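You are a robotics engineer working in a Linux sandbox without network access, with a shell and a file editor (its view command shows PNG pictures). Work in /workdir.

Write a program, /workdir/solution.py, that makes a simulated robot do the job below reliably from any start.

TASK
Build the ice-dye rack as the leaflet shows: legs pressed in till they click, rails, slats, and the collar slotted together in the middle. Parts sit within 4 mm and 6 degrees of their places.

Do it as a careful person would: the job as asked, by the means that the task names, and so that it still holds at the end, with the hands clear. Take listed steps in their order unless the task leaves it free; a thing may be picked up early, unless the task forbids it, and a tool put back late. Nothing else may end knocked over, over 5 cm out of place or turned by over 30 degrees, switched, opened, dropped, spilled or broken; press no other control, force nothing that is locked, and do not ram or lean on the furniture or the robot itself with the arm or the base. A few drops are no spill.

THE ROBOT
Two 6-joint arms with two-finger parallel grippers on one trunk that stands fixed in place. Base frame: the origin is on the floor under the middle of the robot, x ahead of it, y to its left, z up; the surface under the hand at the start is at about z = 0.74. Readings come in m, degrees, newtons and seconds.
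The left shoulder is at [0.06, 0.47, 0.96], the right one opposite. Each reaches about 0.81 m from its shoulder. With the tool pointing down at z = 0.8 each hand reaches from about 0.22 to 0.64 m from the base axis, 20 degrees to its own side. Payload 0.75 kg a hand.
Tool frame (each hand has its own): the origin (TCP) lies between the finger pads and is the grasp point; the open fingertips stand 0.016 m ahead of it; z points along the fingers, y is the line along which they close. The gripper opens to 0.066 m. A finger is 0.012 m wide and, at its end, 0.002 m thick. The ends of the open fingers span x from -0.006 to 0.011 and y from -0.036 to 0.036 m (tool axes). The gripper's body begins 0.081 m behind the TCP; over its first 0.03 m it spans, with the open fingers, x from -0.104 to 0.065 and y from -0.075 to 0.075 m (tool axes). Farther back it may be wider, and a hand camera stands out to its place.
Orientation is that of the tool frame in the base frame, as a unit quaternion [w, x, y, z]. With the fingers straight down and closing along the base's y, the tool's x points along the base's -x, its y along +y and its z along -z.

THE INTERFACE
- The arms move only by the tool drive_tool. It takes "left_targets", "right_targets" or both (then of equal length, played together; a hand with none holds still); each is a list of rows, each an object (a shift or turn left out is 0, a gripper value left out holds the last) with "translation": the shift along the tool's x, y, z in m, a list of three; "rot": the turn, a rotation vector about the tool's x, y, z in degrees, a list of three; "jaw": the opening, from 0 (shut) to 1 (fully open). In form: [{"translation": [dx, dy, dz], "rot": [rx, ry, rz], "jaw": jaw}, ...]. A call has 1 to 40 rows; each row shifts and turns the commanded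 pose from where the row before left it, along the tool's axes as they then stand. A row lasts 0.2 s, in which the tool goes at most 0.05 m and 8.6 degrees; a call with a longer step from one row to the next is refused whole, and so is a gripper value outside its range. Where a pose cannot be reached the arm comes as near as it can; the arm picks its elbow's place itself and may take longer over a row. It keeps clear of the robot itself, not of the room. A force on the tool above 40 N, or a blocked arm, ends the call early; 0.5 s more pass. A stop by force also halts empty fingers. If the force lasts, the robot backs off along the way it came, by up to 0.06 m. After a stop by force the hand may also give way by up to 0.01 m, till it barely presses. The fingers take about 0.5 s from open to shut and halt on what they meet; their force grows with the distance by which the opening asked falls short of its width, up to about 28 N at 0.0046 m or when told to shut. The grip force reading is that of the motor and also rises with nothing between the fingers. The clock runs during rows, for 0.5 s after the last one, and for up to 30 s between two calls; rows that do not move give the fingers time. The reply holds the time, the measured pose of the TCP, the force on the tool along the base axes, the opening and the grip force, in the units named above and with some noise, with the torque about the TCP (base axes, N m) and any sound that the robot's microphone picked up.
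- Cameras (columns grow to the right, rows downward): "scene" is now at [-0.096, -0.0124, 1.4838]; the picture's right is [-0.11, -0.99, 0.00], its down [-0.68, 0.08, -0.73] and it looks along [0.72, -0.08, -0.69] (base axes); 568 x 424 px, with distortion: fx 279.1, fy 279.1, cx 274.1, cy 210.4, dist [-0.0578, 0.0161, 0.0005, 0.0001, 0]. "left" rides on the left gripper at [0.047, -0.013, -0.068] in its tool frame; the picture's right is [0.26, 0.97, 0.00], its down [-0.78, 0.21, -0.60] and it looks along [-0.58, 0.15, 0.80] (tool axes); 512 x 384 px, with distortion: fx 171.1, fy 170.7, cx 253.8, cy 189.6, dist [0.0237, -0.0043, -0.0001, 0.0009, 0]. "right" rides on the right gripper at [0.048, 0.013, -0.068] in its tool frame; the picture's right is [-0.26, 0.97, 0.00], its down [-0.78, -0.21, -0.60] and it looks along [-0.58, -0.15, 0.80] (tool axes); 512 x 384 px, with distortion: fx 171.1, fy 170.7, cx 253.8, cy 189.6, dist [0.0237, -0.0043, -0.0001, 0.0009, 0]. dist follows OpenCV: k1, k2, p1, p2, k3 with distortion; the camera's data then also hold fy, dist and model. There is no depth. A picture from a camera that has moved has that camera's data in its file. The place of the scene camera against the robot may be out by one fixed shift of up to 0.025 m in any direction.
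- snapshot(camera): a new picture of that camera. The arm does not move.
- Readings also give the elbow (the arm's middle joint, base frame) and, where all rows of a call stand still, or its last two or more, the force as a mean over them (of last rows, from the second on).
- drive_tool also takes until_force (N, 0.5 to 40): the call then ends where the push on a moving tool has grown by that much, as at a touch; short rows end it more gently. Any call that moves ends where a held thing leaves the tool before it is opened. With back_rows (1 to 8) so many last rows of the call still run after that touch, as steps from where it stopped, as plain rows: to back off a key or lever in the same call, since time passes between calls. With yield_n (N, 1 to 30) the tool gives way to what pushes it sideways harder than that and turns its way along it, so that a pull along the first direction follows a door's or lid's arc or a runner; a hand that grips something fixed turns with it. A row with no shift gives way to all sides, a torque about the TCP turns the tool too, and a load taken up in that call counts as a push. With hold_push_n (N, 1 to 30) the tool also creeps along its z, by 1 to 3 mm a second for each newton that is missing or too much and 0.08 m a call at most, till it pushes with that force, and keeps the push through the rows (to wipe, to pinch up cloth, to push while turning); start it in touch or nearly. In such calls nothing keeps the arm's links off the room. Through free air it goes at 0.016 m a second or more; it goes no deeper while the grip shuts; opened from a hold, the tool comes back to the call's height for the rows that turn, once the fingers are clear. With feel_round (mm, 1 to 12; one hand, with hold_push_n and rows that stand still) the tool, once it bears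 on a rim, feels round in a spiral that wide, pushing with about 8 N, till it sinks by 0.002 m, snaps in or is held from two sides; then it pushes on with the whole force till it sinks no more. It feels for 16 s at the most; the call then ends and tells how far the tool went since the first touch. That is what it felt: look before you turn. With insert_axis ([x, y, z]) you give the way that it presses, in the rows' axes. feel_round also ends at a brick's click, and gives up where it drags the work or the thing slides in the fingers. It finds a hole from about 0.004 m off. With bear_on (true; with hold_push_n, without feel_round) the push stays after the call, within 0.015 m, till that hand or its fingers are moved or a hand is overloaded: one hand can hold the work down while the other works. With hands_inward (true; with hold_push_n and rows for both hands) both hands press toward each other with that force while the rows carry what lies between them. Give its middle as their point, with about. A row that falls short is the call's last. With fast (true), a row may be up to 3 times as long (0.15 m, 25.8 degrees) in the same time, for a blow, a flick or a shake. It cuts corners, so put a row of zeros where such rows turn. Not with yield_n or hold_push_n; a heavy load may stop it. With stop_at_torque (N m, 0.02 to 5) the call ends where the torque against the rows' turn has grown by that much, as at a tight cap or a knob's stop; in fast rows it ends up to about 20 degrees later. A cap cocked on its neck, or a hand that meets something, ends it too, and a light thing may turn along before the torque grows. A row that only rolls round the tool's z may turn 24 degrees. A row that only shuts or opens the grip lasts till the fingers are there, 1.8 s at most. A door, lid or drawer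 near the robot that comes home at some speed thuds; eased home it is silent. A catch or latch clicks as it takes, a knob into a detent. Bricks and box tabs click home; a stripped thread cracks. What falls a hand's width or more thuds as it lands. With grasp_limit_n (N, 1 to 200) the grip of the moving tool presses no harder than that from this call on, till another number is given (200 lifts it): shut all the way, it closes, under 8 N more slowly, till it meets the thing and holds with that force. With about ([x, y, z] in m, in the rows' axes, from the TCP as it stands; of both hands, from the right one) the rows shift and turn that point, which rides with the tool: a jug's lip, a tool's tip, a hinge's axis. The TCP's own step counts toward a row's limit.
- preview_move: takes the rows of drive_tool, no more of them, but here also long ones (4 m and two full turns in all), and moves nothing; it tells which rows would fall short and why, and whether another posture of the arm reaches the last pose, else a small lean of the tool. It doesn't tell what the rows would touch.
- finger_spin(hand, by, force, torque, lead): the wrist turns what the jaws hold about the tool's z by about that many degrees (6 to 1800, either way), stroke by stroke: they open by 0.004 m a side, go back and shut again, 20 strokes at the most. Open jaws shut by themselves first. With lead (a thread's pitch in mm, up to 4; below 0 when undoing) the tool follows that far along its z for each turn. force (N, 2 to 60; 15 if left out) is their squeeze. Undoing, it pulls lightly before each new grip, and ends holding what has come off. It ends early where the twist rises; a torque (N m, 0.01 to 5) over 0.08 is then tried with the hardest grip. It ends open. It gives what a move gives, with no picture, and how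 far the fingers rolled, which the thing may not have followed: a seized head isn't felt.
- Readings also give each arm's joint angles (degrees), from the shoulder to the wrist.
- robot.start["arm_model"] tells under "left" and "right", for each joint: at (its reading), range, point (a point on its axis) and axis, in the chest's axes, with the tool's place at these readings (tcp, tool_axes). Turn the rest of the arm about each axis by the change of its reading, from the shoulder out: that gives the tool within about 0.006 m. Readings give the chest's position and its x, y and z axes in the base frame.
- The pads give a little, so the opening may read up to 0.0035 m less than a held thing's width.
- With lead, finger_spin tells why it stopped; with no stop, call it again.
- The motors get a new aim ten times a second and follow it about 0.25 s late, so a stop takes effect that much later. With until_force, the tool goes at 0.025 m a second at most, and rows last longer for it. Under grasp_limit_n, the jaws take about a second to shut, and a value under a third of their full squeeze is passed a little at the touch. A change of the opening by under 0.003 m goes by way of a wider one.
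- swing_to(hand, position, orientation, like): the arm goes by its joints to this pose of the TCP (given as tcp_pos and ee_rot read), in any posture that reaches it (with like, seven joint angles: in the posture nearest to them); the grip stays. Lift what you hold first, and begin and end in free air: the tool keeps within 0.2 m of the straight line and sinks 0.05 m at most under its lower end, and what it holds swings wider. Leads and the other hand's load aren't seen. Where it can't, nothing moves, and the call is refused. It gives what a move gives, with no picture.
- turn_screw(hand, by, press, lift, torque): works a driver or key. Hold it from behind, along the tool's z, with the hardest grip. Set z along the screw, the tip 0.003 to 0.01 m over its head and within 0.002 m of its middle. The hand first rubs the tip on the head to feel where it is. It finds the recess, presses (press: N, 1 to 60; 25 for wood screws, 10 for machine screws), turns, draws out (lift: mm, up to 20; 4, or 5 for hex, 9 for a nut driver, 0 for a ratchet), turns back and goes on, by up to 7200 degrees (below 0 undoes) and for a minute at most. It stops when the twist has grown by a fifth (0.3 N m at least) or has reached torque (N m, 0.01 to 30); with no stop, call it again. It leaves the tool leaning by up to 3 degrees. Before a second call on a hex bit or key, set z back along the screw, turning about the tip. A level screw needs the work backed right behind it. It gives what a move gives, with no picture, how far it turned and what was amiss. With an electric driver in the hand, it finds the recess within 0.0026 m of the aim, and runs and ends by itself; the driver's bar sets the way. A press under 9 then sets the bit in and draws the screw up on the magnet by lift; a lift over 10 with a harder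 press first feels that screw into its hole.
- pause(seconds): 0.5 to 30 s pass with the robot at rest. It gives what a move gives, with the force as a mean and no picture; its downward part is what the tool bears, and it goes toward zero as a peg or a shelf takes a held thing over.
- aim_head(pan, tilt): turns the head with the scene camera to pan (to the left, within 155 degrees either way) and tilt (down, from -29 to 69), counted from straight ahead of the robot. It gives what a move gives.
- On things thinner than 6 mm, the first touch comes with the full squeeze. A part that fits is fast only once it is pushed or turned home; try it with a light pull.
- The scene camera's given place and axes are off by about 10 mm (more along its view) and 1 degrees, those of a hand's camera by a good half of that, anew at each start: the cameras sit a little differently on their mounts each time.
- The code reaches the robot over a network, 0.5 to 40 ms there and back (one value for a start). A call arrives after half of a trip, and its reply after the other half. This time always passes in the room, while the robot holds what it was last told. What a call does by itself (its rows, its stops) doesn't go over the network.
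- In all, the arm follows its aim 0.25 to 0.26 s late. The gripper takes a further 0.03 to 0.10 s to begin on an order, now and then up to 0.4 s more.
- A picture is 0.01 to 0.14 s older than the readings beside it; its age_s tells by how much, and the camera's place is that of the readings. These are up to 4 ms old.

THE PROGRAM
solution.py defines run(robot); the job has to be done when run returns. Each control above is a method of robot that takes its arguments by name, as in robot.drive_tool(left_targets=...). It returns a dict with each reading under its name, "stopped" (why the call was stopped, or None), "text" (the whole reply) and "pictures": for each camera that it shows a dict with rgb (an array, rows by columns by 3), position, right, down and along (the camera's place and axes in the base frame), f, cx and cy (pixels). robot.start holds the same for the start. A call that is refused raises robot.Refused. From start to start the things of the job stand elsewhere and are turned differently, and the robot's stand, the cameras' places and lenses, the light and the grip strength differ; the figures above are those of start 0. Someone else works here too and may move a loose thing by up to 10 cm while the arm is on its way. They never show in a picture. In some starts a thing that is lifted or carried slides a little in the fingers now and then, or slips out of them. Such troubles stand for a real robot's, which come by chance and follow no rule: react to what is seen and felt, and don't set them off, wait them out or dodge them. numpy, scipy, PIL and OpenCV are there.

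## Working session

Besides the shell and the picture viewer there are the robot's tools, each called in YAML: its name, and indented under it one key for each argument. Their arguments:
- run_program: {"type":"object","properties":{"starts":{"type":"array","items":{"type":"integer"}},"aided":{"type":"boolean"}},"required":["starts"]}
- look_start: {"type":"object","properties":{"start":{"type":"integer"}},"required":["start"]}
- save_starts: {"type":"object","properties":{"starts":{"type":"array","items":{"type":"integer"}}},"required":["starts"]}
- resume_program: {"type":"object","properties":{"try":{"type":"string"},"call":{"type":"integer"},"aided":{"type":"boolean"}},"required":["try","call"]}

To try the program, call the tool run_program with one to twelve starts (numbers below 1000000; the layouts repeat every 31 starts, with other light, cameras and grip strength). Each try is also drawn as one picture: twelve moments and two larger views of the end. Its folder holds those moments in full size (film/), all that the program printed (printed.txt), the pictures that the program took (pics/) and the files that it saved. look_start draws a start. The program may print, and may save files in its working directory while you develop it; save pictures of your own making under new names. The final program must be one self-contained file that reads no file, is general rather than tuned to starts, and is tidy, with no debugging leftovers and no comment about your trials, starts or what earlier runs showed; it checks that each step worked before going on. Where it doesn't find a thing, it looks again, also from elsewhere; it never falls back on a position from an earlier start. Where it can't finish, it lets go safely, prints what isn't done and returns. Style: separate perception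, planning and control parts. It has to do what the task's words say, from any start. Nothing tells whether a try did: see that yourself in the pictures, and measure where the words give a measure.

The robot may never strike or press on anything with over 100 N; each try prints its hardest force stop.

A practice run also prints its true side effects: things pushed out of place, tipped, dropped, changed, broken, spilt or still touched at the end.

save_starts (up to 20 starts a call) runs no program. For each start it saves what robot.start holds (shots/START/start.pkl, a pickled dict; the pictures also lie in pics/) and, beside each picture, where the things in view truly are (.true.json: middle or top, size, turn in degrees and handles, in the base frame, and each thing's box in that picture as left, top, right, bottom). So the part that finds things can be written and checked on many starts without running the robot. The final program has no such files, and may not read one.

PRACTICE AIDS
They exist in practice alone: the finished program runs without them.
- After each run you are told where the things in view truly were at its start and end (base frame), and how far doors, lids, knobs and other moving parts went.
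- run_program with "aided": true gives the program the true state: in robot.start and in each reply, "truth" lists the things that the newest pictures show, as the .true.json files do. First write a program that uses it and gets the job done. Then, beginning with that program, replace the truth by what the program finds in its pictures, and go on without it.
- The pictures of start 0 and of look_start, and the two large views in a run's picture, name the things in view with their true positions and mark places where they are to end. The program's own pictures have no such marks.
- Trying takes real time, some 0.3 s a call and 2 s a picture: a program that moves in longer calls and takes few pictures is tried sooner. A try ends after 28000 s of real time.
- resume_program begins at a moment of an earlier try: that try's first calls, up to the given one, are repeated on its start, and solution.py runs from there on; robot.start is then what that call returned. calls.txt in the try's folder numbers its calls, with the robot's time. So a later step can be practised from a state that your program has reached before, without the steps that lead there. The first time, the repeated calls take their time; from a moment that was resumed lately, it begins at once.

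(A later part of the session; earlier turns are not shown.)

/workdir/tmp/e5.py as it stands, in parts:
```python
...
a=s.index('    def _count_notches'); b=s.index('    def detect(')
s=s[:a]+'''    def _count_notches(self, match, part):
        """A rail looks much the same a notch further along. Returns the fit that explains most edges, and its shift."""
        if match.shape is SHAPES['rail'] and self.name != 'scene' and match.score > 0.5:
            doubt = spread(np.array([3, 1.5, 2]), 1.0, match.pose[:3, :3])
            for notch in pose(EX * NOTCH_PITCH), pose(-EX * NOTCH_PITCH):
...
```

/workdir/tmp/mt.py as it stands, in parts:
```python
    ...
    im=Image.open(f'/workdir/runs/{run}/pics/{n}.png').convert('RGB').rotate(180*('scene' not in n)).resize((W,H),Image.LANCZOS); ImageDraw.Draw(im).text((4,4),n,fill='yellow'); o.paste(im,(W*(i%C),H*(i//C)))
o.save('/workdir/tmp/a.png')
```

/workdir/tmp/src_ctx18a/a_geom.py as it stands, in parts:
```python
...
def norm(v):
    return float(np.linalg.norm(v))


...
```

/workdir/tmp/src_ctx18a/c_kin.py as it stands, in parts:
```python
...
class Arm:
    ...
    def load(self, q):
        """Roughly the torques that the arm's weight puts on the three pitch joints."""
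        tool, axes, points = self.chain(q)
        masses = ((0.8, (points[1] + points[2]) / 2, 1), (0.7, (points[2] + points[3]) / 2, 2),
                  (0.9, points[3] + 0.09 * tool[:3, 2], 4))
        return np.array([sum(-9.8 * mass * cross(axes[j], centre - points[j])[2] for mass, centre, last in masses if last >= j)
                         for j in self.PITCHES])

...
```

run_program:
  starts: [1325,1326,1327,1328,1329,1330,1331,1332,1333,1334]

```text
start 1325: the program ran to its end; ended at 643 s after 617 calls; force stops 0; side effects: none; picture: runs/057_start1325/film.png
truly, at the start (base frame, m): drip pan middle [0.45, 0.066, 0.761], turned -89.0 degrees; notched rail middle [0.268, 0.425, 0.751], turned 90.0 degrees; notched rail middle [0.284, 0.144, 0.76], turned 95.0 degrees; rack slat middle [0.507, 0.435, 0.761], turned -90.0 degrees; rack slat middle [0.507, 0.39, 0.761], turned -90.0 degrees; rack slat middle [0.341, 0.374, 0.755], turned -7.0 degrees; rack slat middle [0.527, 0.287, 0.761], turned -90.0 degrees; rack slat middle [0.507, 0.255, 0.761], turned -90.0 degrees; long collar wall middle [0.328, -0.21, 0.769], turned -90.0 degrees; short collar wall middle [0.518, -0.24, 0.769], turned -180.0 degrees; long collar wall middle [0.398, -0.28, 0.769], turned -81.0 degrees; short collar wall middle [0.562, -0.288, 0.769], turned 8.0 degrees; rack leg middle [0.615, 0.112, 0.781], turned -166.0 degrees; rack leg middle [0.279, -0.227, 0.781], turned 85.0 degrees; rack leg middle [0.587, -0.072, 0.781], turned -153.0 degrees; rack leg middle [0.294, -0.055, 0.781], turned -73.0 degrees
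truly, at the end (base frame, m): drip pan middle [0.451, 0.067, 0.761], turned -89.0 degrees; notched rail middle [0.384, 0.066, 0.821], turned -89.0 degrees; notched rail middle [0.519, 0.069, 0.821], turned -88.0 degrees; rack slat middle [0.45, 0.14, 0.83], turned -89.0 degrees; rack slat middle [0.452, 0.032, 0.83], turned 92.0 degrees; rack slat middle [0.453, -0.004, 0.83], turned -89.0 degrees; rack slat middle [0.452, 0.067, 0.83], turned -89.0 degrees; rack slat middle [0.451, 0.104, 0.83], turned -89.0 degrees; long collar wall middle [0.406, 0.065, 0.856], turned 91.0 degrees; short collar wall middle [0.453, 0.0, 0.856], turned -179.0 degrees; long collar wall middle [0.498, 0.067, 0.856], turned -89.0 degrees; short collar wall middle [0.45, 0.133, 0.856], turned -179.0 degrees; rack leg middle [0.516, 0.173, 0.791], turned -136.0 degrees; rack leg middle [0.385, -0.04, 0.791], turned 85.0 degrees; rack leg middle [0.521, -0.036, 0.791], turned -123.0 degrees; rack leg middle [0.381, 0.17, 0.791], turned -27.0 degrees
The rack is built.

start 1326: the program ran to its end; ended at 773 s after 691 calls; force stops 0; side effects: none; picture: runs/057_start1326/film.png
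truly, at the start (base frame, m): drip pan middle [0.477, -0.035, 0.761], turned -90.0 degrees; notched rail middle [0.296, 0.201, 0.76], turned 108.0 degrees; notched rail middle [0.372, 0.24, 0.76], turned -90.0 degrees; rack slat middle [0.508, 0.298, 0.761], turned 75.0 degrees; rack slat middle [0.574, 0.369, 0.755], turned -88.0 degrees; rack slat middle [0.507, 0.245, 0.761], turned -90.0 degrees; rack slat middle [0.507, 0.2, 0.761], turned -90.0 degrees; rack slat middle [0.507, 0.155, 0.761], turned -90.0 degrees; long collar wall middle [0.297, -0.194, 0.769], turned 97.0 degrees; short collar wall middle [0.609, -0.315, 0.769], turned 7.0 degrees; long collar wall middle [0.355, -0.391, 0.769], turned -91.0 degrees; short collar wall middle [0.404, -0.2, 0.769], turned 7.0 degrees; rack leg middle [0.607, -0.118, 0.781], turned 79.0 degrees; rack leg middle [0.415, -0.403, 0.781], turned -129.0 degrees; rack leg middle [0.304, -0.383, 0.781], turned -88.0 degrees; rack leg middle [0.598, -0.259, 0.781], turned -116.0 degrees
truly, at the end (base frame, m): drip pan middle [0.38, -0.04, 0.761], turned -90.0 degrees; notched rail middle [0.449, -0.04, 0.821], turned -90.0 degrees; notched rail middle [0.313, -0.041, 0.821], turned -90.0 degrees; rack slat middle [0.381, -0.04, 0.83], turned -89.0 degrees; rack slat middle [0.38, 0.031, 0.83], turned -89.0 degrees; rack slat middle [0.38, -0.005, 0.83], turned -89.0 degrees; rack slat middle [0.381, -0.077, 0.83], turned -89.0 degrees; rack slat middle [0.381, -0.112, 0.83], turned 91.0 degrees; long collar wall middle [0.334, -0.041, 0.856], turned 90.0 degrees; short collar wall middle [0.38, 0.026, 0.856], turned 0.0 degrees; long collar wall middle [0.426, -0.04, 0.856], turned 90.0 degrees; short collar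 wall middle [0.381, -0.106, 0.856], turned -180.0 degrees; rack leg middle [0.447, 0.065, 0.791], turned 113.0 degrees; rack leg middle [0.449, -0.144, 0.791], turned -99.0 degrees; rack leg middle [0.313, -0.146, 0.791], turned -58.0 degrees; rack leg middle [0.311, 0.064, 0.791], turned -64.0 degrees
A short wall does not seem to sit well; doing it over.
The rack is built.

start 1327: the program ran to its end; ended at 872 s after 775 calls; force stops 0; side effects: none; picture: runs/057_start1327/film.png
truly, at the start (base frame, m): drip pan middle [0.477, -0.085, 0.761], turned -90.0 degrees; notched rail middle [0.31, 0.112, 0.76], turned -82.0 degrees; notched rail middle [0.372, 0.19, 0.76], turned -90.0 degrees; rack slat middle [0.507, 0.285, 0.761], turned -90.0 degrees; rack slat middle [0.507, 0.24, 0.761], turned -90.0 degrees; rack slat middle [0.507, 0.195, 0.761], turned -90.0 degrees; rack slat middle [0.507, 0.15, 0.761], turned -90.0 degrees; rack slat middle [0.507, 0.105, 0.761], turned -90.0 degrees; long collar wall middle [0.439, -0.411, 0.769], turned 1.0 degrees; short collar wall middle [0.283, -0.189, 0.769], turned 93.0 degrees; long collar wall middle [0.285, -0.449, 0.769], turned 84.0 degrees; short collar wall middle [0.641, -0.374, 0.767], turned 173.0 degrees; rack leg middle [0.595, -0.276, 0.781], turned 105.0 degrees; rack leg middle [0.494, -0.529, 0.749], turned -177.0 degrees; rack leg middle [0.434, -0.311, 0.781], turned 86.0 degrees; rack leg middle [0.324, -0.325, 0.781], turned 164.0 degrees
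truly, at the end (base frame, m): drip pan middle [0.402, -0.075, 0.761], turned -92.0 degrees; notched rail middle [0.334, -0.073, 0.821], turned 88.0 degrees; notched rail middle [0.471, -0.077, 0.821], turned 88.0 degrees; rack slat middle [0.405, -0.004, 0.83], turned -92.0 degrees; rack slat middle [0.404, -0.04, 0.83], turned -92.0 degrees; rack slat middle [0.401, -0.075, 0.83], turned -91.0 degrees; rack slat middle [0.402, -0.111, 0.83], turned 88.0 degrees; rack slat middle [0.401, -0.147, 0.83], turned 88.0 degrees; long collar wall middle [0.448, -0.077, 0.856], turned 89.0 degrees; short collar wall middle [0.401, -0.142, 0.856], turned -1.0 degrees; long collar wall middle [0.356, -0.075, 0.856], turned 89.0 degrees; short collar wall middle [0.404, -0.01, 0.856], turned 178.0 degrees; rack leg middle [0.337, 0.031, 0.791], turned 149.0 degrees; rack leg middle [0.467, -0.182, 0.791], turned 17.0 degrees; rack leg middle [0.473, 0.028, 0.791], turned 55.0 degrees; rack leg middle [0.331, -0.179, 0.791], turned -167.0 degrees
A slat does not seem to sit well; doing it over.
A slat does not seem to sit well; doing it over.
The rack is built.

start 1328: the program ran to its end; ended at 789 s after 742 calls; force stops 0; side effects: none; picture: runs/057_start1328/film.png
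truly, at the start (base frame, m): drip pan middle [0.477, -0.035, 0.761], turned -90.0 degrees; notched rail middle [0.323, 0.213, 0.76], turned -98.0 degrees; notched rail middle [0.257, 0.132, 0.751], turned -91.0 degrees; rack slat middle [0.444, 0.393, 0.753], turned 147.0 degrees; rack slat middle [0.508, 0.29, 0.761], turned -90.0 degrees; rack slat middle [0.508, 0.245, 0.761], turned -90.0 degrees; rack slat middle [0.508, 0.2, 0.761], turned -90.0 degrees; rack slat middle [0.507, 0.155, 0.761], turned -90.0 degrees; long collar wall middle [0.325, -0.367, 0.769], turned -76.0 degrees; short collar wall middle [0.52, -0.266, 0.769], turned 85.0 degrees; long collar wall middle [0.287, -0.144, 0.769], turned 104.0 degrees; short collar wall middle [0.658, -0.369, 0.745], turned -91.0 degrees; rack leg middle [0.404, -0.373, 0.781], turned 12.0 degrees; rack leg middle [0.344, 0.008, 0.781], turned 13.0 degrees; rack leg middle [0.617, -0.234, 0.781], turned -67.0 degrees; rack leg middle [0.354, -0.098, 0.781], turned -23.0 degrees
truly, at the end (base frame, m): drip pan middle [0.381, -0.021, 0.761], turned -91.0 degrees; notched rail middle [0.45, -0.022, 0.821], turned 89.0 degrees; notched rail middle [0.314, -0.02, 0.821], turned -91.0 degrees; rack slat middle [0.383, 0.051, 0.83], turned 89.0 degrees; rack slat middle [0.382, 0.015, 0.83], turned -91.0 degrees; rack slat middle [0.381, -0.057, 0.83], turned -91.0 degrees; rack slat middle [0.382, -0.021, 0.83], turned -91.0 degrees; rack slat middle [0.381, -0.093, 0.83], turned -91.0 degrees; long collar wall middle [0.335, -0.021, 0.856], turned 89.0 degrees; short collar wall middle [0.383, 0.044, 0.856], turned -1.0 degrees; long collar wall middle [0.427, -0.022, 0.856], turned 89.0 degrees; short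 collar wall middle [0.38, -0.087, 0.856], turned -1.0 degrees; rack leg middle [0.312, -0.125, 0.791], turned 55.0 degrees; rack leg middle [0.315, 0.085, 0.791], turned 11.0 degrees; rack leg middle [0.451, 0.083, 0.791], turned 6.0 degrees; rack leg middle [0.448, -0.127, 0.791], turned 37.0 degrees
A slat has slipped out of the fingers; looking for it.
A short wall does not seem to sit well; doing it over.
The rack is built.

start 1329: the program ran to its end; ended at 693 s after 626 calls; force stops 0; side effects: none; picture: runs/057_start1329/film.png
truly, at the start (base frame, m): drip pan middle [0.512, -0.065, 0.761], turned -177.0 degrees; notched rail middle [0.314, 0.133, 0.751], turned 89.0 degrees; notched rail middle [0.422, 0.24, 0.76], turned -90.0 degrees; rack slat middle [0.558, 0.335, 0.761], turned -90.0 degrees; rack slat middle [0.558, 0.29, 0.761], turned -90.0 degrees; rack slat middle [0.558, 0.245, 0.761], turned -90.0 degrees; rack slat middle [0.558, 0.2, 0.761], turned -90.0 degrees; rack slat middle [0.558, 0.155, 0.761], turned -90.0 degrees; long collar wall middle [0.378, -0.31, 0.769], turned -90.0 degrees; short collar wall middle [0.435, -0.496, 0.76], turned 14.0 degrees; long collar wall middle [0.443, -0.31, 0.769], turned -90.0 degrees; short collar wall middle [0.567, -0.342, 0.769], turned -98.0 degrees; rack leg middle [0.346, -0.274, 0.781], turned -110.0 degrees; rack leg middle [0.491, -0.202, 0.781], turned 130.0 degrees; rack leg middle [0.578, -0.202, 0.781], turned 59.0 degrees; rack leg middle [0.33, -0.099, 0.781], turned -78.0 degrees
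truly, at the end (base frame, m): drip pan middle [0.478, -0.046, 0.761], turned -175.0 degrees; notched rail middle [0.485, -0.115, 0.821], turned 5.0 degrees; notched rail middle [0.473, 0.021, 0.821], turned -175.0 degrees; rack slat middle [0.55, -0.04, 0.83], turned -175.0 degrees; rack slat middle [0.515, -0.044, 0.83], turned -175.0 degrees; rack slat middle [0.479, -0.049, 0.83], turned -175.0 degrees; rack slat middle [0.443, -0.049, 0.83], turned -175.0 degrees; rack slat middle [0.407, -0.053, 0.83], turned -175.0 degrees; long collar wall middle [0.483, -0.092, 0.856], turned -174.0 degrees; short collar wall middle [0.545, -0.04, 0.856], turned -85.0 degrees; long collar wall middle [0.474, -0.001, 0.856], turned -174.0 degrees; short collar wall middle [0.413, -0.053, 0.856], turned -85.0 degrees; rack leg middle [0.379, -0.123, 0.791], turned -71.0 degrees; rack leg middle [0.577, 0.031, 0.791], turned -121.0 degrees; rack leg middle [0.367, 0.013, 0.791], turned 96.0 degrees; rack leg middle [0.588, -0.105, 0.791], turned -13.0 degrees
The rack is built.

start 1330: the program ran to its end; ended at 710 s after 641 calls; force stops 0; side effects: none; picture: runs/057_start1330/film.png
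truly, at the start (base frame, m): drip pan middle [0.477, 0.015, 0.761], turned -90.0 degrees; notched rail middle [0.326, 0.332, 0.76], turned 90.0 degrees; notched rail middle [0.372, 0.29, 0.76], turned -90.0 degrees; rack slat middle [0.507, 0.385, 0.761], turned -90.0 degrees; rack slat middle [0.507, 0.34, 0.761], turned -90.0 degrees; rack slat middle [0.507, 0.295, 0.761], turned -90.0 degrees; rack slat middle [0.493, 0.253, 0.761], turned -88.0 degrees; rack slat middle [0.512, 0.194, 0.759], turned 102.0 degrees; long collar wall middle [0.337, -0.372, 0.769], turned -102.0 degrees; short collar wall middle [0.495, -0.317, 0.769], turned -149.0 degrees; long collar wall middle [0.443, -0.185, 0.769], turned -10.0 degrees; short collar wall middle [0.664, -0.284, 0.745], turned -83.0 degrees; rack leg middle [0.451, -0.442, 0.772], turned 169.0 degrees; rack leg middle [0.335, -0.244, 0.781], turned 59.0 degrees; rack leg middle [0.616, -0.015, 0.781], turned -105.0 degrees; rack leg middle [0.307, -0.075, 0.781], turned -151.0 degrees
truly, at the end (base frame, m): drip pan middle [0.387, -0.003, 0.761], turned -91.0 degrees; notched rail middle [0.456, -0.004, 0.821], turned -91.0 degrees; notched rail middle [0.319, -0.002, 0.821], turned -91.0 degrees; rack slat middle [0.386, -0.075, 0.83], turned 89.0 degrees; rack slat middle [0.388, -0.039, 0.83], turned 89.0 degrees; rack slat middle [0.389, 0.033, 0.83], turned -90.0 degrees; rack slat middle [0.388, -0.003, 0.83], turned -90.0 degrees; rack slat middle [0.39, 0.069, 0.83], turned 89.0 degrees; long collar wall middle [0.433, -0.002, 0.856], turned 90.0 degrees; short collar wall middle [0.387, 0.065, 0.856], turned 0.0 degrees; long collar wall middle [0.341, -0.002, 0.856], turned 90.0 degrees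; short collar wall middle [0.388, -0.068, 0.856], turned 0.0 degrees; rack leg middle [0.456, 0.102, 0.791], turned 19.0 degrees; rack leg middle [0.318, -0.107, 0.791], turned 74.0 degrees; rack leg middle [0.454, -0.108, 0.791], turned -30.0 degrees; rack leg middle [0.32, 0.103, 0.791], turned 71.0 degrees
The rack is built.

start 1331: the program ran to its end; ended at 745 s after 707 calls; force stops 0; side effects: none; picture: runs/057_start1331/film.png
truly, at the start (base frame, m): drip pan middle [0.527, 0.015, 0.761], turned -90.0 degrees; notched rail middle [0.339, 0.33, 0.76], turned 105.0 degrees; notched rail middle [0.422, 0.29, 0.76], turned -90.0 degrees; rack slat middle [0.599, 0.412, 0.755], turned -75.0 degrees; rack slat middle [0.557, 0.34, 0.761], turned -90.0 degrees; rack slat middle [0.557, 0.295, 0.761], turned -90.0 degrees; rack slat middle [0.557, 0.25, 0.761], turned -90.0 degrees; rack slat middle [0.557, 0.205, 0.761], turned -90.0 degrees; long collar wall middle [0.361, -0.201, 0.769], turned 67.0 degrees; short collar wall middle [0.55, -0.31, 0.769], turned -92.0 degrees; long collar wall middle [0.442, -0.26, 0.769], turned -90.0 degrees; short collar wall middle [0.397, -0.383, 0.769], turned -94.0 degrees; rack leg middle [0.405, -0.018, 0.781], turned 100.0 degrees; rack leg middle [0.353, -0.056, 0.781], turned -69.0 degrees; rack leg middle [0.694, -0.283, 0.772], turned -125.0 degrees; rack leg middle [0.662, -0.175, 0.781], turned -162.0 degrees
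truly, at the end (base frame, m): drip pan middle [0.434, 0.025, 0.761], turned -91.0 degrees; notched rail middle [0.503, 0.025, 0.821], turned -91.0 degrees; notched rail middle [0.367, 0.027, 0.821], turned -91.0 degrees; rack slat middle [0.434, 0.061, 0.83], turned -91.0 degrees; rack slat middle [0.433, -0.01, 0.83], turned -91.0 degrees; rack slat middle [0.433, 0.026, 0.83], turned -91.0 degrees; rack slat middle [0.436, 0.098, 0.83], turned -91.0 degrees; rack slat middle [0.432, -0.047, 0.83], turned -91.0 degrees; long collar wall middle [0.388, 0.028, 0.856], turned -91.0 degrees; short collar wall middle [0.432, -0.04, 0.856], turned 178.0 degrees; long collar wall middle [0.479, 0.025, 0.856], turned -91.0 degrees; short collar wall middle [0.435, 0.092, 0.856], turned 179.0 degrees; rack leg middle [0.364, -0.079, 0.791], turned -156.0 degrees; rack leg middle [0.5, -0.081, 0.791], turned -40.0 degrees; rack leg middle [0.368, 0.131, 0.791], turned -97.0 degrees; rack leg middle [0.504, 0.129, 0.791], turned -149.0 degrees
A long wall does not seem to sit well; doing it over.
The rack is built.

start 1332: the program ran to its end; ended at 632 s after 599 calls; force stops 0; side effects: none; picture: runs/057_start1332/film.png
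truly, at the start (base frame, m): drip pan middle [0.477, -0.035, 0.761], turned -90.0 degrees; notched rail middle [0.299, 0.143, 0.76], turned -78.0 degrees; notched rail middle [0.372, 0.24, 0.76], turned -90.0 degrees; rack slat middle [0.507, 0.335, 0.761], turned -90.0 degrees; rack slat middle [0.507, 0.29, 0.761], turned -90.0 degrees; rack slat middle [0.507, 0.245, 0.761], turned -90.0 degrees; rack slat middle [0.507, 0.2, 0.761], turned -90.0 degrees; rack slat middle [0.484, 0.145, 0.761], turned 94.0 degrees; long collar wall middle [0.295, -0.355, 0.769], turned -103.0 degrees; short collar wall middle [0.517, -0.34, 0.769], turned -180.0 degrees; long collar wall middle [0.388, -0.393, 0.769], turned 102.0 degrees; short collar wall middle [0.517, -0.4, 0.769], turned -180.0 degrees; rack leg middle [0.475, -0.438, 0.781], turned -46.0 degrees; rack leg middle [0.633, -0.286, 0.772], turned -154.0 degrees; rack leg middle [0.331, -0.234, 0.781], turned -172.0 degrees; rack leg middle [0.657, -0.323, 0.749], turned -87.0 degrees
truly, at the end (base frame, m): drip pan middle [0.381, -0.036, 0.761], turned -91.0 degrees; notched rail middle [0.449, -0.037, 0.821], turned 89.0 degrees; notched rail middle [0.313, -0.036, 0.821], turned -90.0 degrees; rack slat middle [0.383, -0.037, 0.83], turned 90.0 degrees; rack slat middle [0.383, 0.035, 0.83], turned -91.0 degrees; rack slat middle [0.382, -0.001, 0.83], turned -91.0 degrees; rack slat middle [0.381, -0.109, 0.83], turned -90.0 degrees; rack slat middle [0.379, -0.073, 0.83], turned 90.0 degrees; long collar wall middle [0.336, -0.036, 0.856], turned -91.0 degrees; short collar wall middle [0.381, -0.102, 0.856], turned 179.0 degrees; long collar wall middle [0.428, -0.037, 0.856], turned 89.0 degrees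; short collar wall middle [0.383, 0.029, 0.856], turned 0.0 degrees; rack leg middle [0.314, 0.069, 0.791], turned -46.0 degrees; rack leg middle [0.45, 0.068, 0.791], turned -139.0 degrees; rack leg middle [0.312, -0.141, 0.791], turned -171.0 degrees; rack leg middle [0.448, -0.142, 0.791], turned -49.0 degrees
The rack is built.

start 1333: the program ran to its end; ended at 1287 s after 1125 calls; force stops 0; side effects: none; picture: runs/057_start1333/film.png
truly, at the start (base frame, m): drip pan middle [0.485, -0.026, 0.761], turned 173.0 degrees; notched rail middle [0.367, 0.29, 0.76], turned -90.0 degrees; notched rail middle [0.422, 0.29, 0.76], turned -90.0 degrees; rack slat middle [0.569, 0.39, 0.761], turned -90.0 degrees; rack slat middle [0.306, 0.323, 0.746], turned 0.0 degrees; rack slat middle [0.607, 0.301, 0.761], turned -98.0 degrees; rack slat middle [0.557, 0.25, 0.761], turned -90.0 degrees; rack slat middle [0.557, 0.205, 0.761], turned -90.0 degrees; long collar wall middle [0.349, -0.276, 0.769], turned -110.0 degrees; short collar wall middle [0.569, -0.274, 0.769], turned 177.0 degrees; long collar wall middle [0.54, -0.423, 0.767], turned 99.0 degrees; short collar wall middle [0.708, -0.293, 0.749], turned -76.0 degrees; rack leg middle [0.619, 0.166, 0.781], turned 78.0 degrees; rack leg middle [0.412, -0.318, 0.781], turned 144.0 degrees; rack leg middle [0.561, 0.151, 0.781], turned -79.0 degrees; rack leg middle [0.309, -0.143, 0.772], turned 94.0 degrees
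truly, at the end (base frame, m): drip pan middle [0.485, -0.026, 0.761], turned 173.0 degrees; notched rail middle [0.476, -0.093, 0.821], turned 173.0 degrees; notched rail middle [0.493, 0.041, 0.821], turned 173.0 degrees; rack slat middle [0.485, -0.026, 0.83], turned 173.0 degrees; rack slat middle [0.521, -0.028, 0.83], turned 173.0 degrees; rack slat middle [0.449, -0.022, 0.83], turned 173.0 degrees; rack slat middle [0.557, -0.035, 0.83], turned 173.0 degrees; rack slat middle [0.414, -0.016, 0.83], turned 173.0 degrees; long collar wall middle [0.491, 0.019, 0.856], turned 172.0 degrees; short collar wall middle [0.55, -0.035, 0.856], turned -97.0 degrees; long collar wall middle [0.48, -0.072, 0.856], turned -8.0 degrees; short collar wall middle [0.42, -0.017, 0.856], turned -97.0 degrees; rack leg middle [0.372, -0.08, 0.791], turned 89.0 degrees; rack leg middle [0.389, 0.055, 0.791], turned 109.0 degrees; rack leg middle [0.58, -0.106, 0.791], turned 27.0 degrees; bandana middle [0.686, -0.46, 0.765], its own corners [[0.665, -0.48, 0.741], [0.592, -0.407, 0.747], [0.672, -0.509, 0.765], [0.808, -0.466, 0.741]], 17% lying open
A slat does not seem to sit well; doing it over.
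A slat does not seem to sit well; doing it over.
A slat does not seem to sit well; doing it over.
A long wall has slipped out of the fingers; looking for it.
A slat does not seem to sit well; doing it over.
A short wall does not seem to sit well; doing it over.
The rack is built.

start 1334: the program ran to its end; ended at 815 s after 748 calls; force stops 0; side effects: none; picture: runs/057_start1334/film.png
truly, at the start (base frame, m): drip pan middle [0.527, -0.135, 0.761], turned -90.0 degrees; notched rail middle [0.359, 0.106, 0.76], turned -106.0 degrees; notched rail middle [0.422, 0.14, 0.76], turned -90.0 degrees; rack slat middle [0.557, 0.235, 0.761], turned -90.0 degrees; rack slat middle [0.557, 0.19, 0.761], turned -90.0 degrees; rack slat middle [0.557, 0.145, 0.761], turned -90.0 degrees; rack slat middle [0.557, 0.1, 0.761], turned -90.0 degrees; rack slat middle [0.557, 0.055, 0.761], turned -90.0 degrees; long collar wall middle [0.468, -0.397, 0.769], turned -8.0 degrees; short collar wall middle [0.652, -0.437, 0.769], turned 162.0 degrees; long collar wall middle [0.35, -0.3, 0.769], turned 88.0 degrees; short collar wall middle [0.521, -0.527, 0.769], turned 174.0 degrees; rack leg middle [0.381, -0.232, 0.781], turned -170.0 degrees; rack leg middle [0.656, -0.174, 0.781], turned -127.0 degrees; rack leg middle [0.617, -0.532, 0.781], turned -179.0 degrees; rack leg middle [0.41, -0.354, 0.781], turned 42.0 degrees
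truly, at the end (base frame, m): drip pan middle [0.468, -0.137, 0.761], turned -91.0 degrees; notched rail middle [0.536, -0.138, 0.821], turned -91.0 degrees; notched rail middle [0.401, -0.135, 0.821], turned -91.0 degrees; rack slat middle [0.472, -0.065, 0.83], turned -91.0 degrees; rack slat middle [0.468, -0.136, 0.83], turned 89.0 degrees; rack slat middle [0.466, -0.209, 0.83], turned 89.0 degrees; rack slat middle [0.468, -0.173, 0.83], turned 89.0 degrees; rack slat middle [0.468, -0.1, 0.83], turned 89.0 degrees; long collar wall middle [0.514, -0.138, 0.856], turned -92.0 degrees; short collar wall middle [0.466, -0.203, 0.856], turned 178.0 degrees; long collar wall middle [0.422, -0.135, 0.856], turned 87.0 degrees; short collar wall middle [0.472, -0.071, 0.856], turned -1.0 degrees; rack leg middle [0.539, -0.034, 0.791], turned -82.0 degrees; rack leg middle [0.534, -0.244, 0.791], turned -174.0 degrees; rack leg middle [0.398, -0.24, 0.791], turned 179.0 degrees; rack leg middle [0.403, -0.03, 0.791], turned -35.0 degrees
A slat does not seem to sit well; doing it over.
A slat does not seem to sit well; doing it over.
The rack is built.
```

```bash
cd /workdir && cat tmp/ends.py; cat > tmp/ends057.txt <<'EOF'
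1325|pan 0.451 0.067 0.761 -89;rail 0.384 0.066 0.821 -89;rail 0.519 0.069 0.821 -88;slat 0.45 0.14 0.83 -89;slat 0.452 0.032 0.83 92;slat 0.453 -0.004 0.83 -89;slat 0.452 0.067 0.83 -89;slat 0.451 0.104 0.83 -89;long 0.406 0.065 0.856 91;short 0.453 0.0 0.856 -179;long 0.498 0.067 0.856 -89;short 0.45 0.133 0.856 -179;leg 0.516 0.173 0.791 -136;leg 0.385 -0.04 0.791 85;leg 0.521 -0.036 0.791 -123;leg 0.381 0.17 0.791 -27
1326|pan 0.38 -0.04 0.761 -90;rail 0.449 -0.04 0.821 -90;rail 0.313 -0.041 0.821 -90;slat 0.381 -0.04 0.83 -89;slat 0.38 0.031 0.83 -89;slat 0.38 -0.005 0.83 -89;slat 0.381 -0.077 0.83 -89;slat 0.381 -0.112 0.83 91;long 0.334 -0.041 0.856 90;short 0.38 0.026 0.856 0;long 0.426 -0.04 0.856 90;short 0.381 -0.106 0.856 -180;leg 0.447 0.065 0.791 113;leg 0.449 -0.144 0.791 -99;leg 0.313 -0.146 0.791 -58;leg 0.311 0.064 0.791 -64
1327|pan 0.402 -0.075 0.761 -92;rail 0.334 -0.073 0.821 88;rail 0.471 -0.077 0.821 88;slat 0.405 -0.004 0.83 -92;slat 0.404 -0.04 0.83 -92;slat 0.401 -0.075 0.83 -91;slat 0.402 -0.111 0.83 88;slat 0.401 -0.147 0.83 88;long 0.448 -0.077 0.856 89;short 0.401 -0.142 0.856 -1;long 0.356 -0.075 0.856 89;short 0.404 -0.01 0.856 178;leg 0.337 0.031 0.791 149;leg 0.467 -0.182 0.791 17;leg 0.473 0.028 0.791 55;leg 0.331 -0.179 0.791 -167
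1328|pan 0.381 -0.021 0.761 -91;rail 0.45 -0.022 0.821 89;rail 0.314 -0.02 0.821 -91;slat 0.383 0.051 0.83 89;slat 0.382 0.015 0.83 -91;slat 0.381 -0.057 0.83 -91;slat 0.382 -0.021 0.83 -91;slat 0.381 -0.093 0.83 -91;long 0.335 -0.021 0.856 89;short 0.383 0.044 0.856 -1;long 0.427 -0.022 0.856 89;short 0.38 -0.087 0.856 -1;leg 0.312 -0.125 0.791 55;leg 0.315 0.085 0.791 11;leg 0.451 0.083 0.791 6;leg 0.448 -0.127 0.791 37
1329|pan 0.478 -0.046 0.761 -175;rail 0.485 -0.115 0.821 5;rail 0.473 0.021 0.821 -175;slat 0.55 -0.04 0.83 -175;slat 0.515 -0.044 0.83 -175;slat 0.479 -0.049 0.83 -175;slat 0.443 -0.049 0.83 -175;slat 0.407 -0.053 0.83 -175;long 0.483 -0.092 0.856 -174;short 0.545 -0.04 0.856 -85;long 0.474 -0.001 0.856 -174;short 0.413 -0.053 0.856 -85;leg 0.379 -0.123 0.791 -71;leg 0.577 0.031 0.791 -121;leg 0.367 0.013 0.791 96;leg 0.588 -0.105 0.791 -13
1330|pan 0.387 -0.003 0.761 -91;rail 0.456 -0.004 0.821 -91;rail 0.319 -0.002 0.821 -91;slat 0.386 -0.075 0.83 89;slat 0.388 -0.039 0.83 89;slat 0.389 0.033 0.83 -90;slat 0.388 -0.003 0.83 -90;slat 0.39 0.069 0.83 89;long 0.433 -0.002 0.856 90;short 0.387 0.065 0.856 0;long 0.341 -0.002 0.856 90;short 0.388 -0.068 0.856 0;leg 0.456 0.102 0.791 19;leg 0.318 -0.107 0.791 74;leg 0.454 -0.108 0.791 -30;leg 0.32 0.103 0.791 71
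1331|pan 0.434 0.025 0.761 -91;rail 0.503 0.025 0.821 -91;rail 0.367 0.027 0.821 -91;slat 0.434 0.061 0.83 -91;slat 0.433 -0.01 0.83 -91;slat 0.433 0.026 0.83 -91;slat 0.436 0.098 0.83 -91;slat 0.432 -0.047 0.83 -91;long 0.388 0.028 0.856 -91;short 0.432 -0.04 0.856 178;long 0.479 0.025 0.856 -91;short 0.435 0.092 0.856 179;leg 0.364 -0.079 0.791 -156;leg 0.5 -0.081 0.791 -40;leg 0.368 0.131 0.791 -97;leg 0.504 0.129 0.791 -149
1332|pan 0.381 -0.036 0.761 -91;rail 0.449 -0.037 0.821 89;rail 0.313 -0.036 0.821 -90;slat 0.383 -0.037 0.83 90;slat 0.383 0.035 0.83 -91;slat 0.382 -0.001 0.83 -91;slat 0.381 -0.109 0.83 -90;slat 0.379 -0.073 0.83 90;long 0.336 -0.036 0.856 -91;short 0.381 -0.102 0.856 179;long 0.428 -0.037 0.856 89;short 0.383 0.029 0.856 0;leg 0.314 0.069 0.791 -46;leg 0.45 0.068 0.791 -139;leg 0.312 -0.141 0.791 -171;leg 0.448 -0.142 0.791 -49
1333|pan 0.485 -0.026 0.761 173;rail 0.476 -0.093 0.821 173;rail 0.493 0.041 0.821 173;slat 0.485 -0.026 0.83 173;slat 0.521 -0.028 0.83 173;slat 0.449 -0.022 0.83 173;slat 0.557 -0.035 0.83 173;slat 0.414 -0.016 0.83 173;long 0.491 0.019 0.856 172;short 0.55 -0.035 0.856 -97;long 0.48 -0.072 0.856 -8;short 0.42 -0.017 0.856 -97;leg 0.372 -0.08 0.791 89;leg 0.389 0.055 0.791 109;leg 0.58 -0.106 0.791 27
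1334|pan 0.468 -0.137 0.761 -91;rail 0.536 -0.138 0.821 -91;rail 0.401 -0.135 0.821 -91;slat 0.472 -0.065 0.83 -91;slat 0.468 -0.136 0.83 89;slat 0.466 -0.209 0.83 89;slat 0.468 -0.173 0.83 89;slat 0.468 -0.1 0.83 89;long 0.514 -0.138 0.856 -92;short 0.466 -0.203 0.856 178;long 0.422 -0.135 0.856 87;short 0.472 -0.071 0.856 -1;leg 0.539 -0.034 0.791 -82;leg 0.534 -0.244 0.791 -174;leg 0.398 -0.24 0.791 179;leg 0.403 -0.03 0.791 -35
EOF
python3 tmp/ends.py tmp/ends057.txt; ls runs/057_start1333/film | tail -4; python3 - <<'EOF'
import cv2,glob,numpy as np
ims=[]
for s in range(1325,1335):
    im=cv2.imread(f'/workdir/runs/057_start{s}/film.png'); print(im.shape) if s==1325 else 0
EOF
```

```text
import sys, numpy as np, math
S={'leg':[(x,y) for x in(-105,105) for y in(-68,68)],'rail':[(0,68),(0,-68)],'slat':[(36*k,0) for k in range(-2,3)],'long':[(0,46),(0,-46)],'short':[(66,0),(-66,0)]}
Z={'leg':791,'rail':821,'slat':830,'long':856,'short':856}; Y={'rail':0,'slat':0,'long':0,'short':90}
for line in open(sys.argv[1]):
    s,rest=line.strip().split('|'); R=[(w[0],np.array(w[1:4],float)*1000,float(w[4])) for w in (t.split() for t in rest.split(';'))]
    _,c,yaw=R[0]; th=math.radians(yaw); loc=lambda p,th:np.array([[math.cos(th),math.sin(th)],[-math.sin(th),math.cos(th)]])@(p-c)[:2]
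    L=np.array([loc(p,th) for k,p,_ in R if k=='leg']); N=np.sign(L)*(105,68); d=L-N; th+=np.sum(N[:,0]*d[:,1]-N[:,1]*d[:,0])/np.sum(N**2)
    worst={}; used=set(); ang=0
    for k,p,y in R[1:]:
        q=loc(p,th); i=int(np.argmin([np.linalg.norm(q-a) for a in S[k]])); used.add((k,i))
        worst[k]=max(worst.get(k,0),math.hypot(np.linalg.norm(q-S[k][i]),p[2]-Z[k]))
        if k in Y: ang=max(ang,abs((y-math.degrees(th)-Y[k]+90)%180-90))
    print(s,'seats filled',len(used),'/15 worst mm',{k:round(v,1) for k,v in worst.items()},'worst deg %.1f'%ang)
1325 seats filled 15 /15 worst mm {'rail': 1.1, 'slat': 1.3, 'long': 1.5, 'short': 1.1, 'leg': 0.8} worst deg 0.7
1326 seats filled 15 /15 worst mm {'rail': 1.2, 'slat': 1.2, 'long': 0.5, 'short': 0.7, 'leg': 0.7} worst deg 0.6
1327 seats filled 15 /15 worst mm {'rail': 1.0, 'slat': 1.5, 'long': 1.2, 'short': 1.3, 'leg': 0.9} worst deg 0.5
1328 seats filled 15 /15 worst mm {'rail': 1.0, 'slat': 1.0, 'long': 0.7, 'short': 1.4, 'leg': 0.5} worst deg 0.2
1329 seats filled 15 /15 worst mm {'rail': 1.7, 'slat': 3.2, 'long': 1.1, 'short': 1.6, 'leg': 0.6} worst deg 1.1
1330 seats filled 15 /15 worst mm {'rail': 1.1, 'slat': 2.4, 'long': 1.4, 'short': 2.1, 'leg': 0.6} worst deg 0.5
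1331 seats filled 15 /15 worst mm {'rail': 1.6, 'slat': 1.4, 'long': 2.2, 'short': 1.3, 'leg': 0.3} worst deg 1.0
1332 seats filled 15 /15 worst mm {'rail': 0.6, 'slat': 2.2, 'long': 1.2, 'short': 1.7, 'leg': 0.6} worst deg 0.5
1333 seats filled 14 /15 worst mm {'rail': 0.7, 'slat': 2.6, 'long': 0.9, 'short': 0.8, 'leg': 0.9} worst deg 0.7
1334 seats filled 15 /15 worst mm {'rail': 1.0, 'slat': 2.2, 'long': 0.8, 'short': 2.3, 'leg': 0.8} worst deg 1.5
08_736s.png
09_909s.png
10_1065s.png
11_1287s.png
(1000, 1280, 3)
```

View /workdir/runs/057_start1333/film.png

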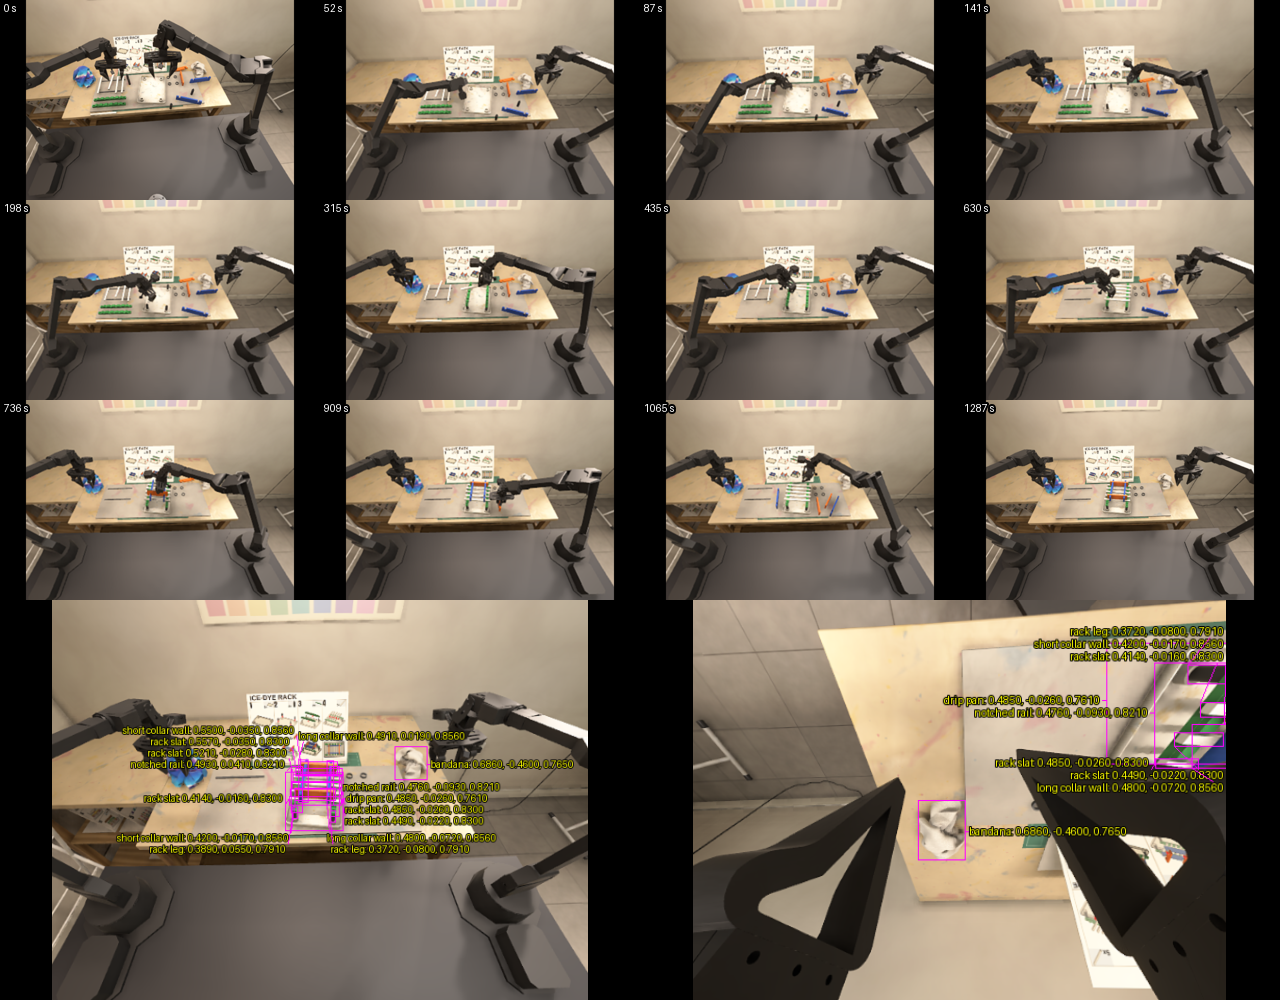

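```bash
cd /workdir && ls runs/057_start1333/film; python3 - <<'EOF'
import cv2,glob,numpy as np
fs=sorted(glob.glob('/workdir/runs/057_start1333/film/*.png'))
ims=[cv2.imread(f) for f in fs]; print(ims[0].shape)
out=[]
for f,im in list(zip(fs,ims))[1:]:
    h,w=im.shape[:2]; c=cv2.resize(im[int(.27*h):int(.55*h),int(.55*w):int(.8*w)],(300,250),interpolation=cv2.INTER_CUBIC)
    cv2.putText(c,f.split('_')[-1][:-4],(4,16),0,0.55,(0,0,255),2); out.append(c)
out.append(out[0]*0)
cv2.imwrite('tmp/a.png',np.vstack([np.hstack(out[i:i+4]) for i in (0,4,8)]))
EOF
grep -n -i "bandana" shots/0/pics/*.true.json | head -3; grep -n -i "bandana\|cloth\|FITTINGS =" -A1 src/*.py | head -20
```

```text
00_0s.png
01_52s.png
02_87s.png
03_141s.png
04_198s.png
05_315s.png
06_435s.png
07_630s.png
08_736s.png
09_909s.png
10_1065s.png
11_1287s.png
(400, 640, 3)
```

View /workdir/tmp/a.png

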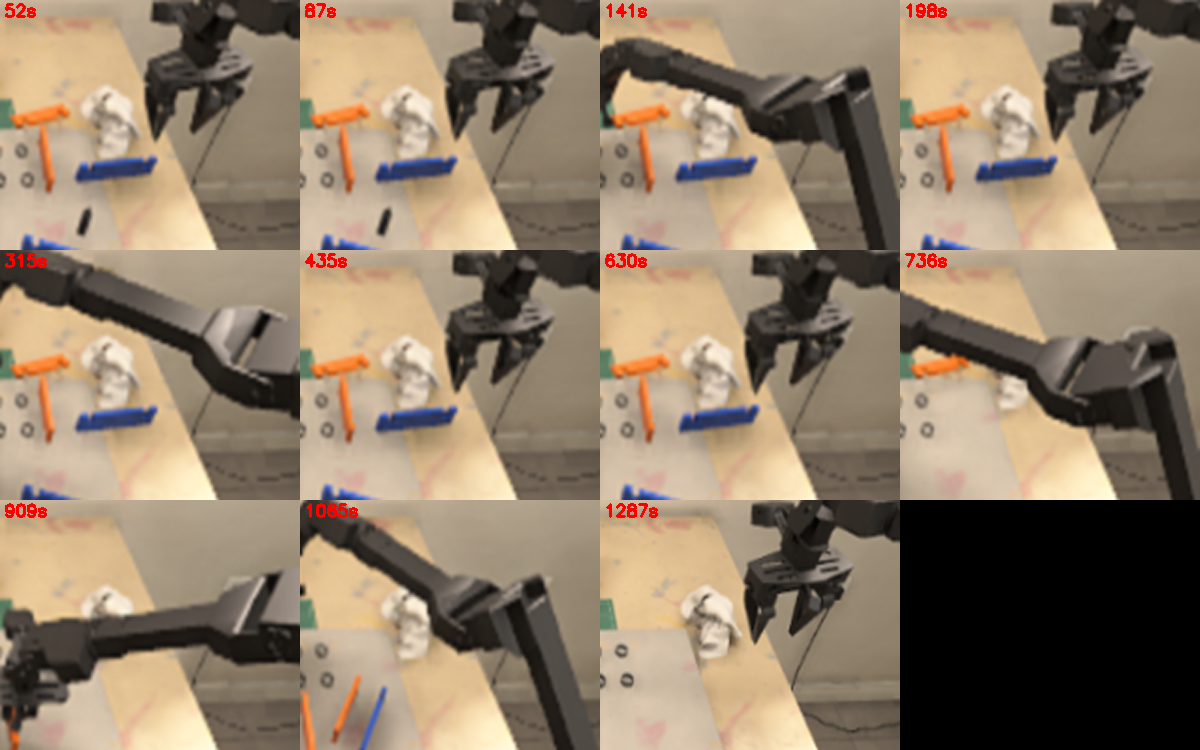

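```bash
cd /workdir && cmp solution.py tmp/final_057.py && echo "same as tested build"; wc -l solution.py; sed -n 1,32p solution.py; grep -n -i "open(\|pickle\|truth\|debug\|trial\|import os\|earlier run\|layout\|TODO" solution.py; grep -n "print(" solution.py | cut -c1-150; ls runs/057_start1333/pics | grep png | tail -6; python3 - <<'EOF'
import cv2,glob,numpy as np
fs=sorted(glob.glob('/workdir/runs/057_start1333/pics/*.png'))
pick=[f for f in fs if 'scene' not in f][-2:]+[fs[i] for i in (27,30)]
print(pick)
ims=[cv2.resize(cv2.imread(f),(512,384))[::-1,::-1] for f in pick]
cv2.imwrite('tmp/a.png',np.vstack([np.hstack(ims[:2]),np.hstack(ims[2:])]))
EOF
```

```text
same as tested build
2977 solution.py
"""Builds the ice-dye rack: legs into the pan, rails, slats, and the slotted collar.

Sections: geometry and part models, arm kinematics, perception, planning, control, the job.
Lengths are in metres, angles in radians, poses are 4x4 matrices.
"""
import collections
import contextlib
import copy
import functools
import itertools
import math
import re

import cv2
import numpy as np
from scipy.spatial import ConvexHull
from scipy.spatial.transform import Rotation

cv2.setNumThreads(1)

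# ======================================================================================
# Geometry
# ======================================================================================
MM = 0.001
DEG = math.pi / 180
EX, EY, EZ = np.eye(3)


def unit(v):
    v = np.asarray(v, float)
    return v / (np.linalg.norm(v, axis=-1, keepdims=True) + 1e-12)

748:        """Per sample, how well the picture shows its edge at the pixels uv (any number of trials)."""
768:def best_overlay(edge_sets, motions, root, rng, trials=1500):
782:    draws = rng.normal(size=(int(trials * min(1, size[0] * size[1] / 30 + 0.15)), len(size))) * 1.3
2449:            print(f'A {part.kind} has slipped out of the fingers; looking for it.')
2730:        print('The pan is not where it was; looking for it.')
2809:        print(f'A {part.kind} does not seem to sit well; doing it over.')
2968:        print('Not done: ' + ', '.join(f'{count} x {kind}' for kind, count in undone.items()) if undone else 'The rack is built.')
2976:        print(f'Cannot go on: {error!r}')
959_right.png
969_right.png
973_right.png
975_right.png
984_right.png
986_right.png
['/workdir/runs/057_start1333/pics/984_right.png', '/workdir/runs/057_start1333/pics/986_right.png', '/workdir/runs/057_start1333/pics/102_right.png', '/workdir/runs/057_start1333/pics/1057_right.png']
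```

View /workdir/tmp/a.png

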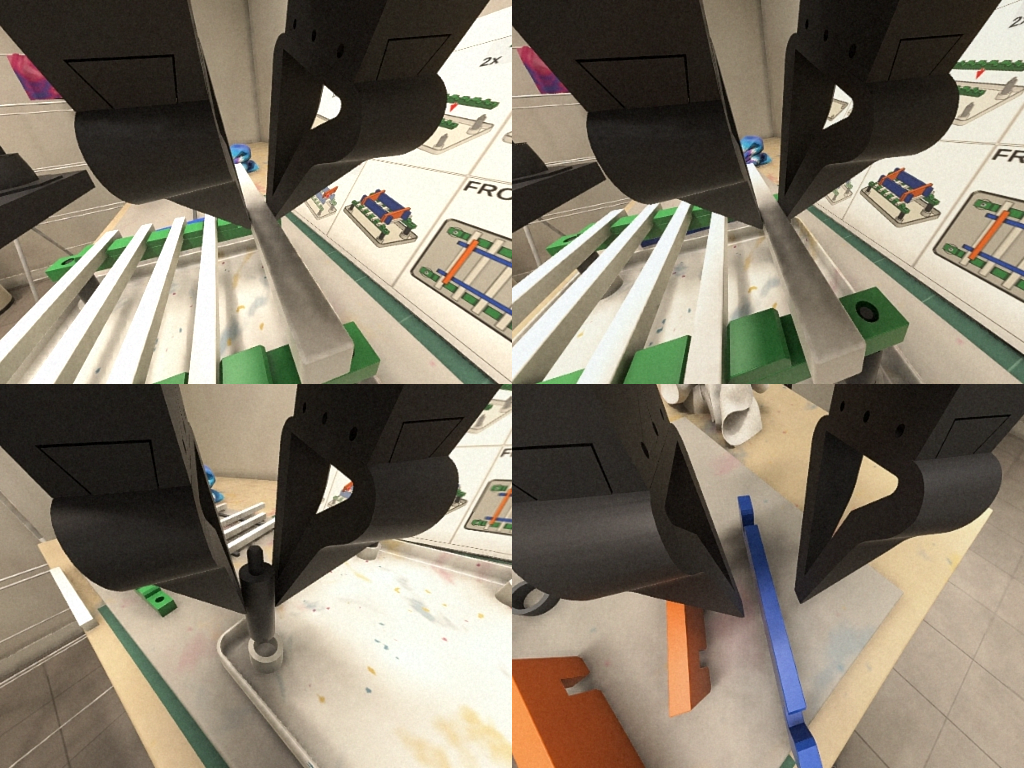

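```bash
cd /workdir && python3 - <<'EOF'
import cv2,glob,json,numpy as np,os
fs=sorted(glob.glob('/workdir/runs/057_start1333/pics/*.png'),key=lambda f:int(os.path.basename(f).split('_')[0]))
P=np.array([0.597,0.029,0.795]); c=[]
for f in fs:
    if 'scene' in f: continue
    d=json.load(open(f[:-4]+'.json')); v=P-np.array(d['position']); z=v@d['along']
    if z>0.03:
        u,w=d['cx']+d['f']*(v@d['right'])/z,d['cy']+d['f']*(v@d['down'])/z
        if 60<u<450 and 50<w<200 and np.linalg.norm(v)<0.3: c.append((f,int(u),int(w)))
c=[x for x in c if int(os.path.basename(x[0]).split('_')[0])>250]
pick=[c[i] for i in np.linspace(0,len(c)-1,8).astype(int)]; out=[]
for f,u,w in pick:
    im=cv2.imread(f); im=np.pad(im,((80,80),(80,80),(0,0)))[w+20:w+140,u+20:u+140][::-1,::-1]
    im=cv2.resize(im,(280,280),interpolation=cv2.INTER_CUBIC); cv2.putText(im,os.path.basename(f)[:-4],(4,16),0,0.55,(0,0,255),2); out.append(im)
cv2.imwrite('tmp/a.png',np.vstack([np.hstack(out[:4]),np.hstack(out[4:])]))
EOF
```

```text
(no output)
```

View /workdir/tmp/a.png

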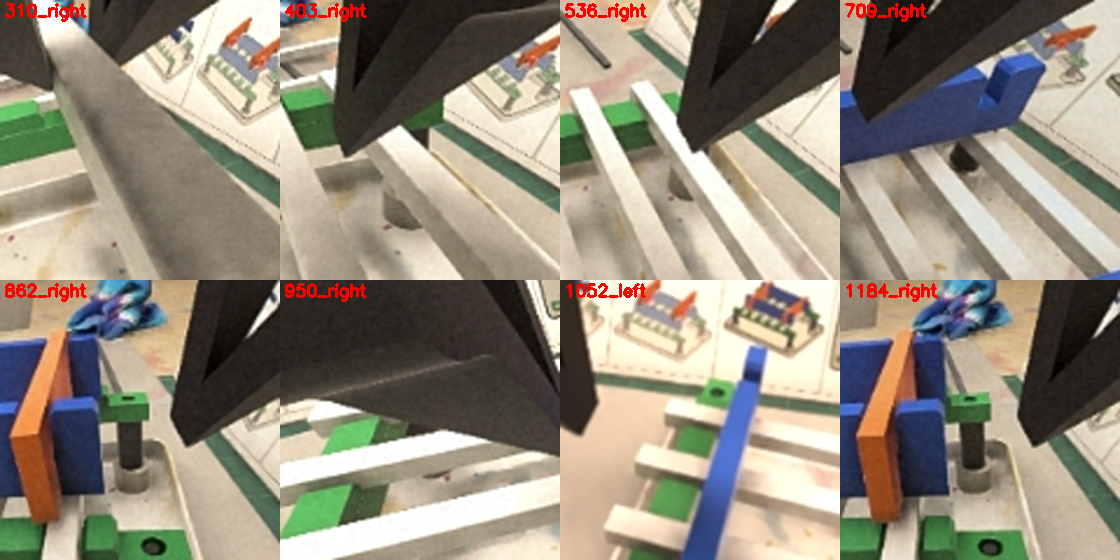

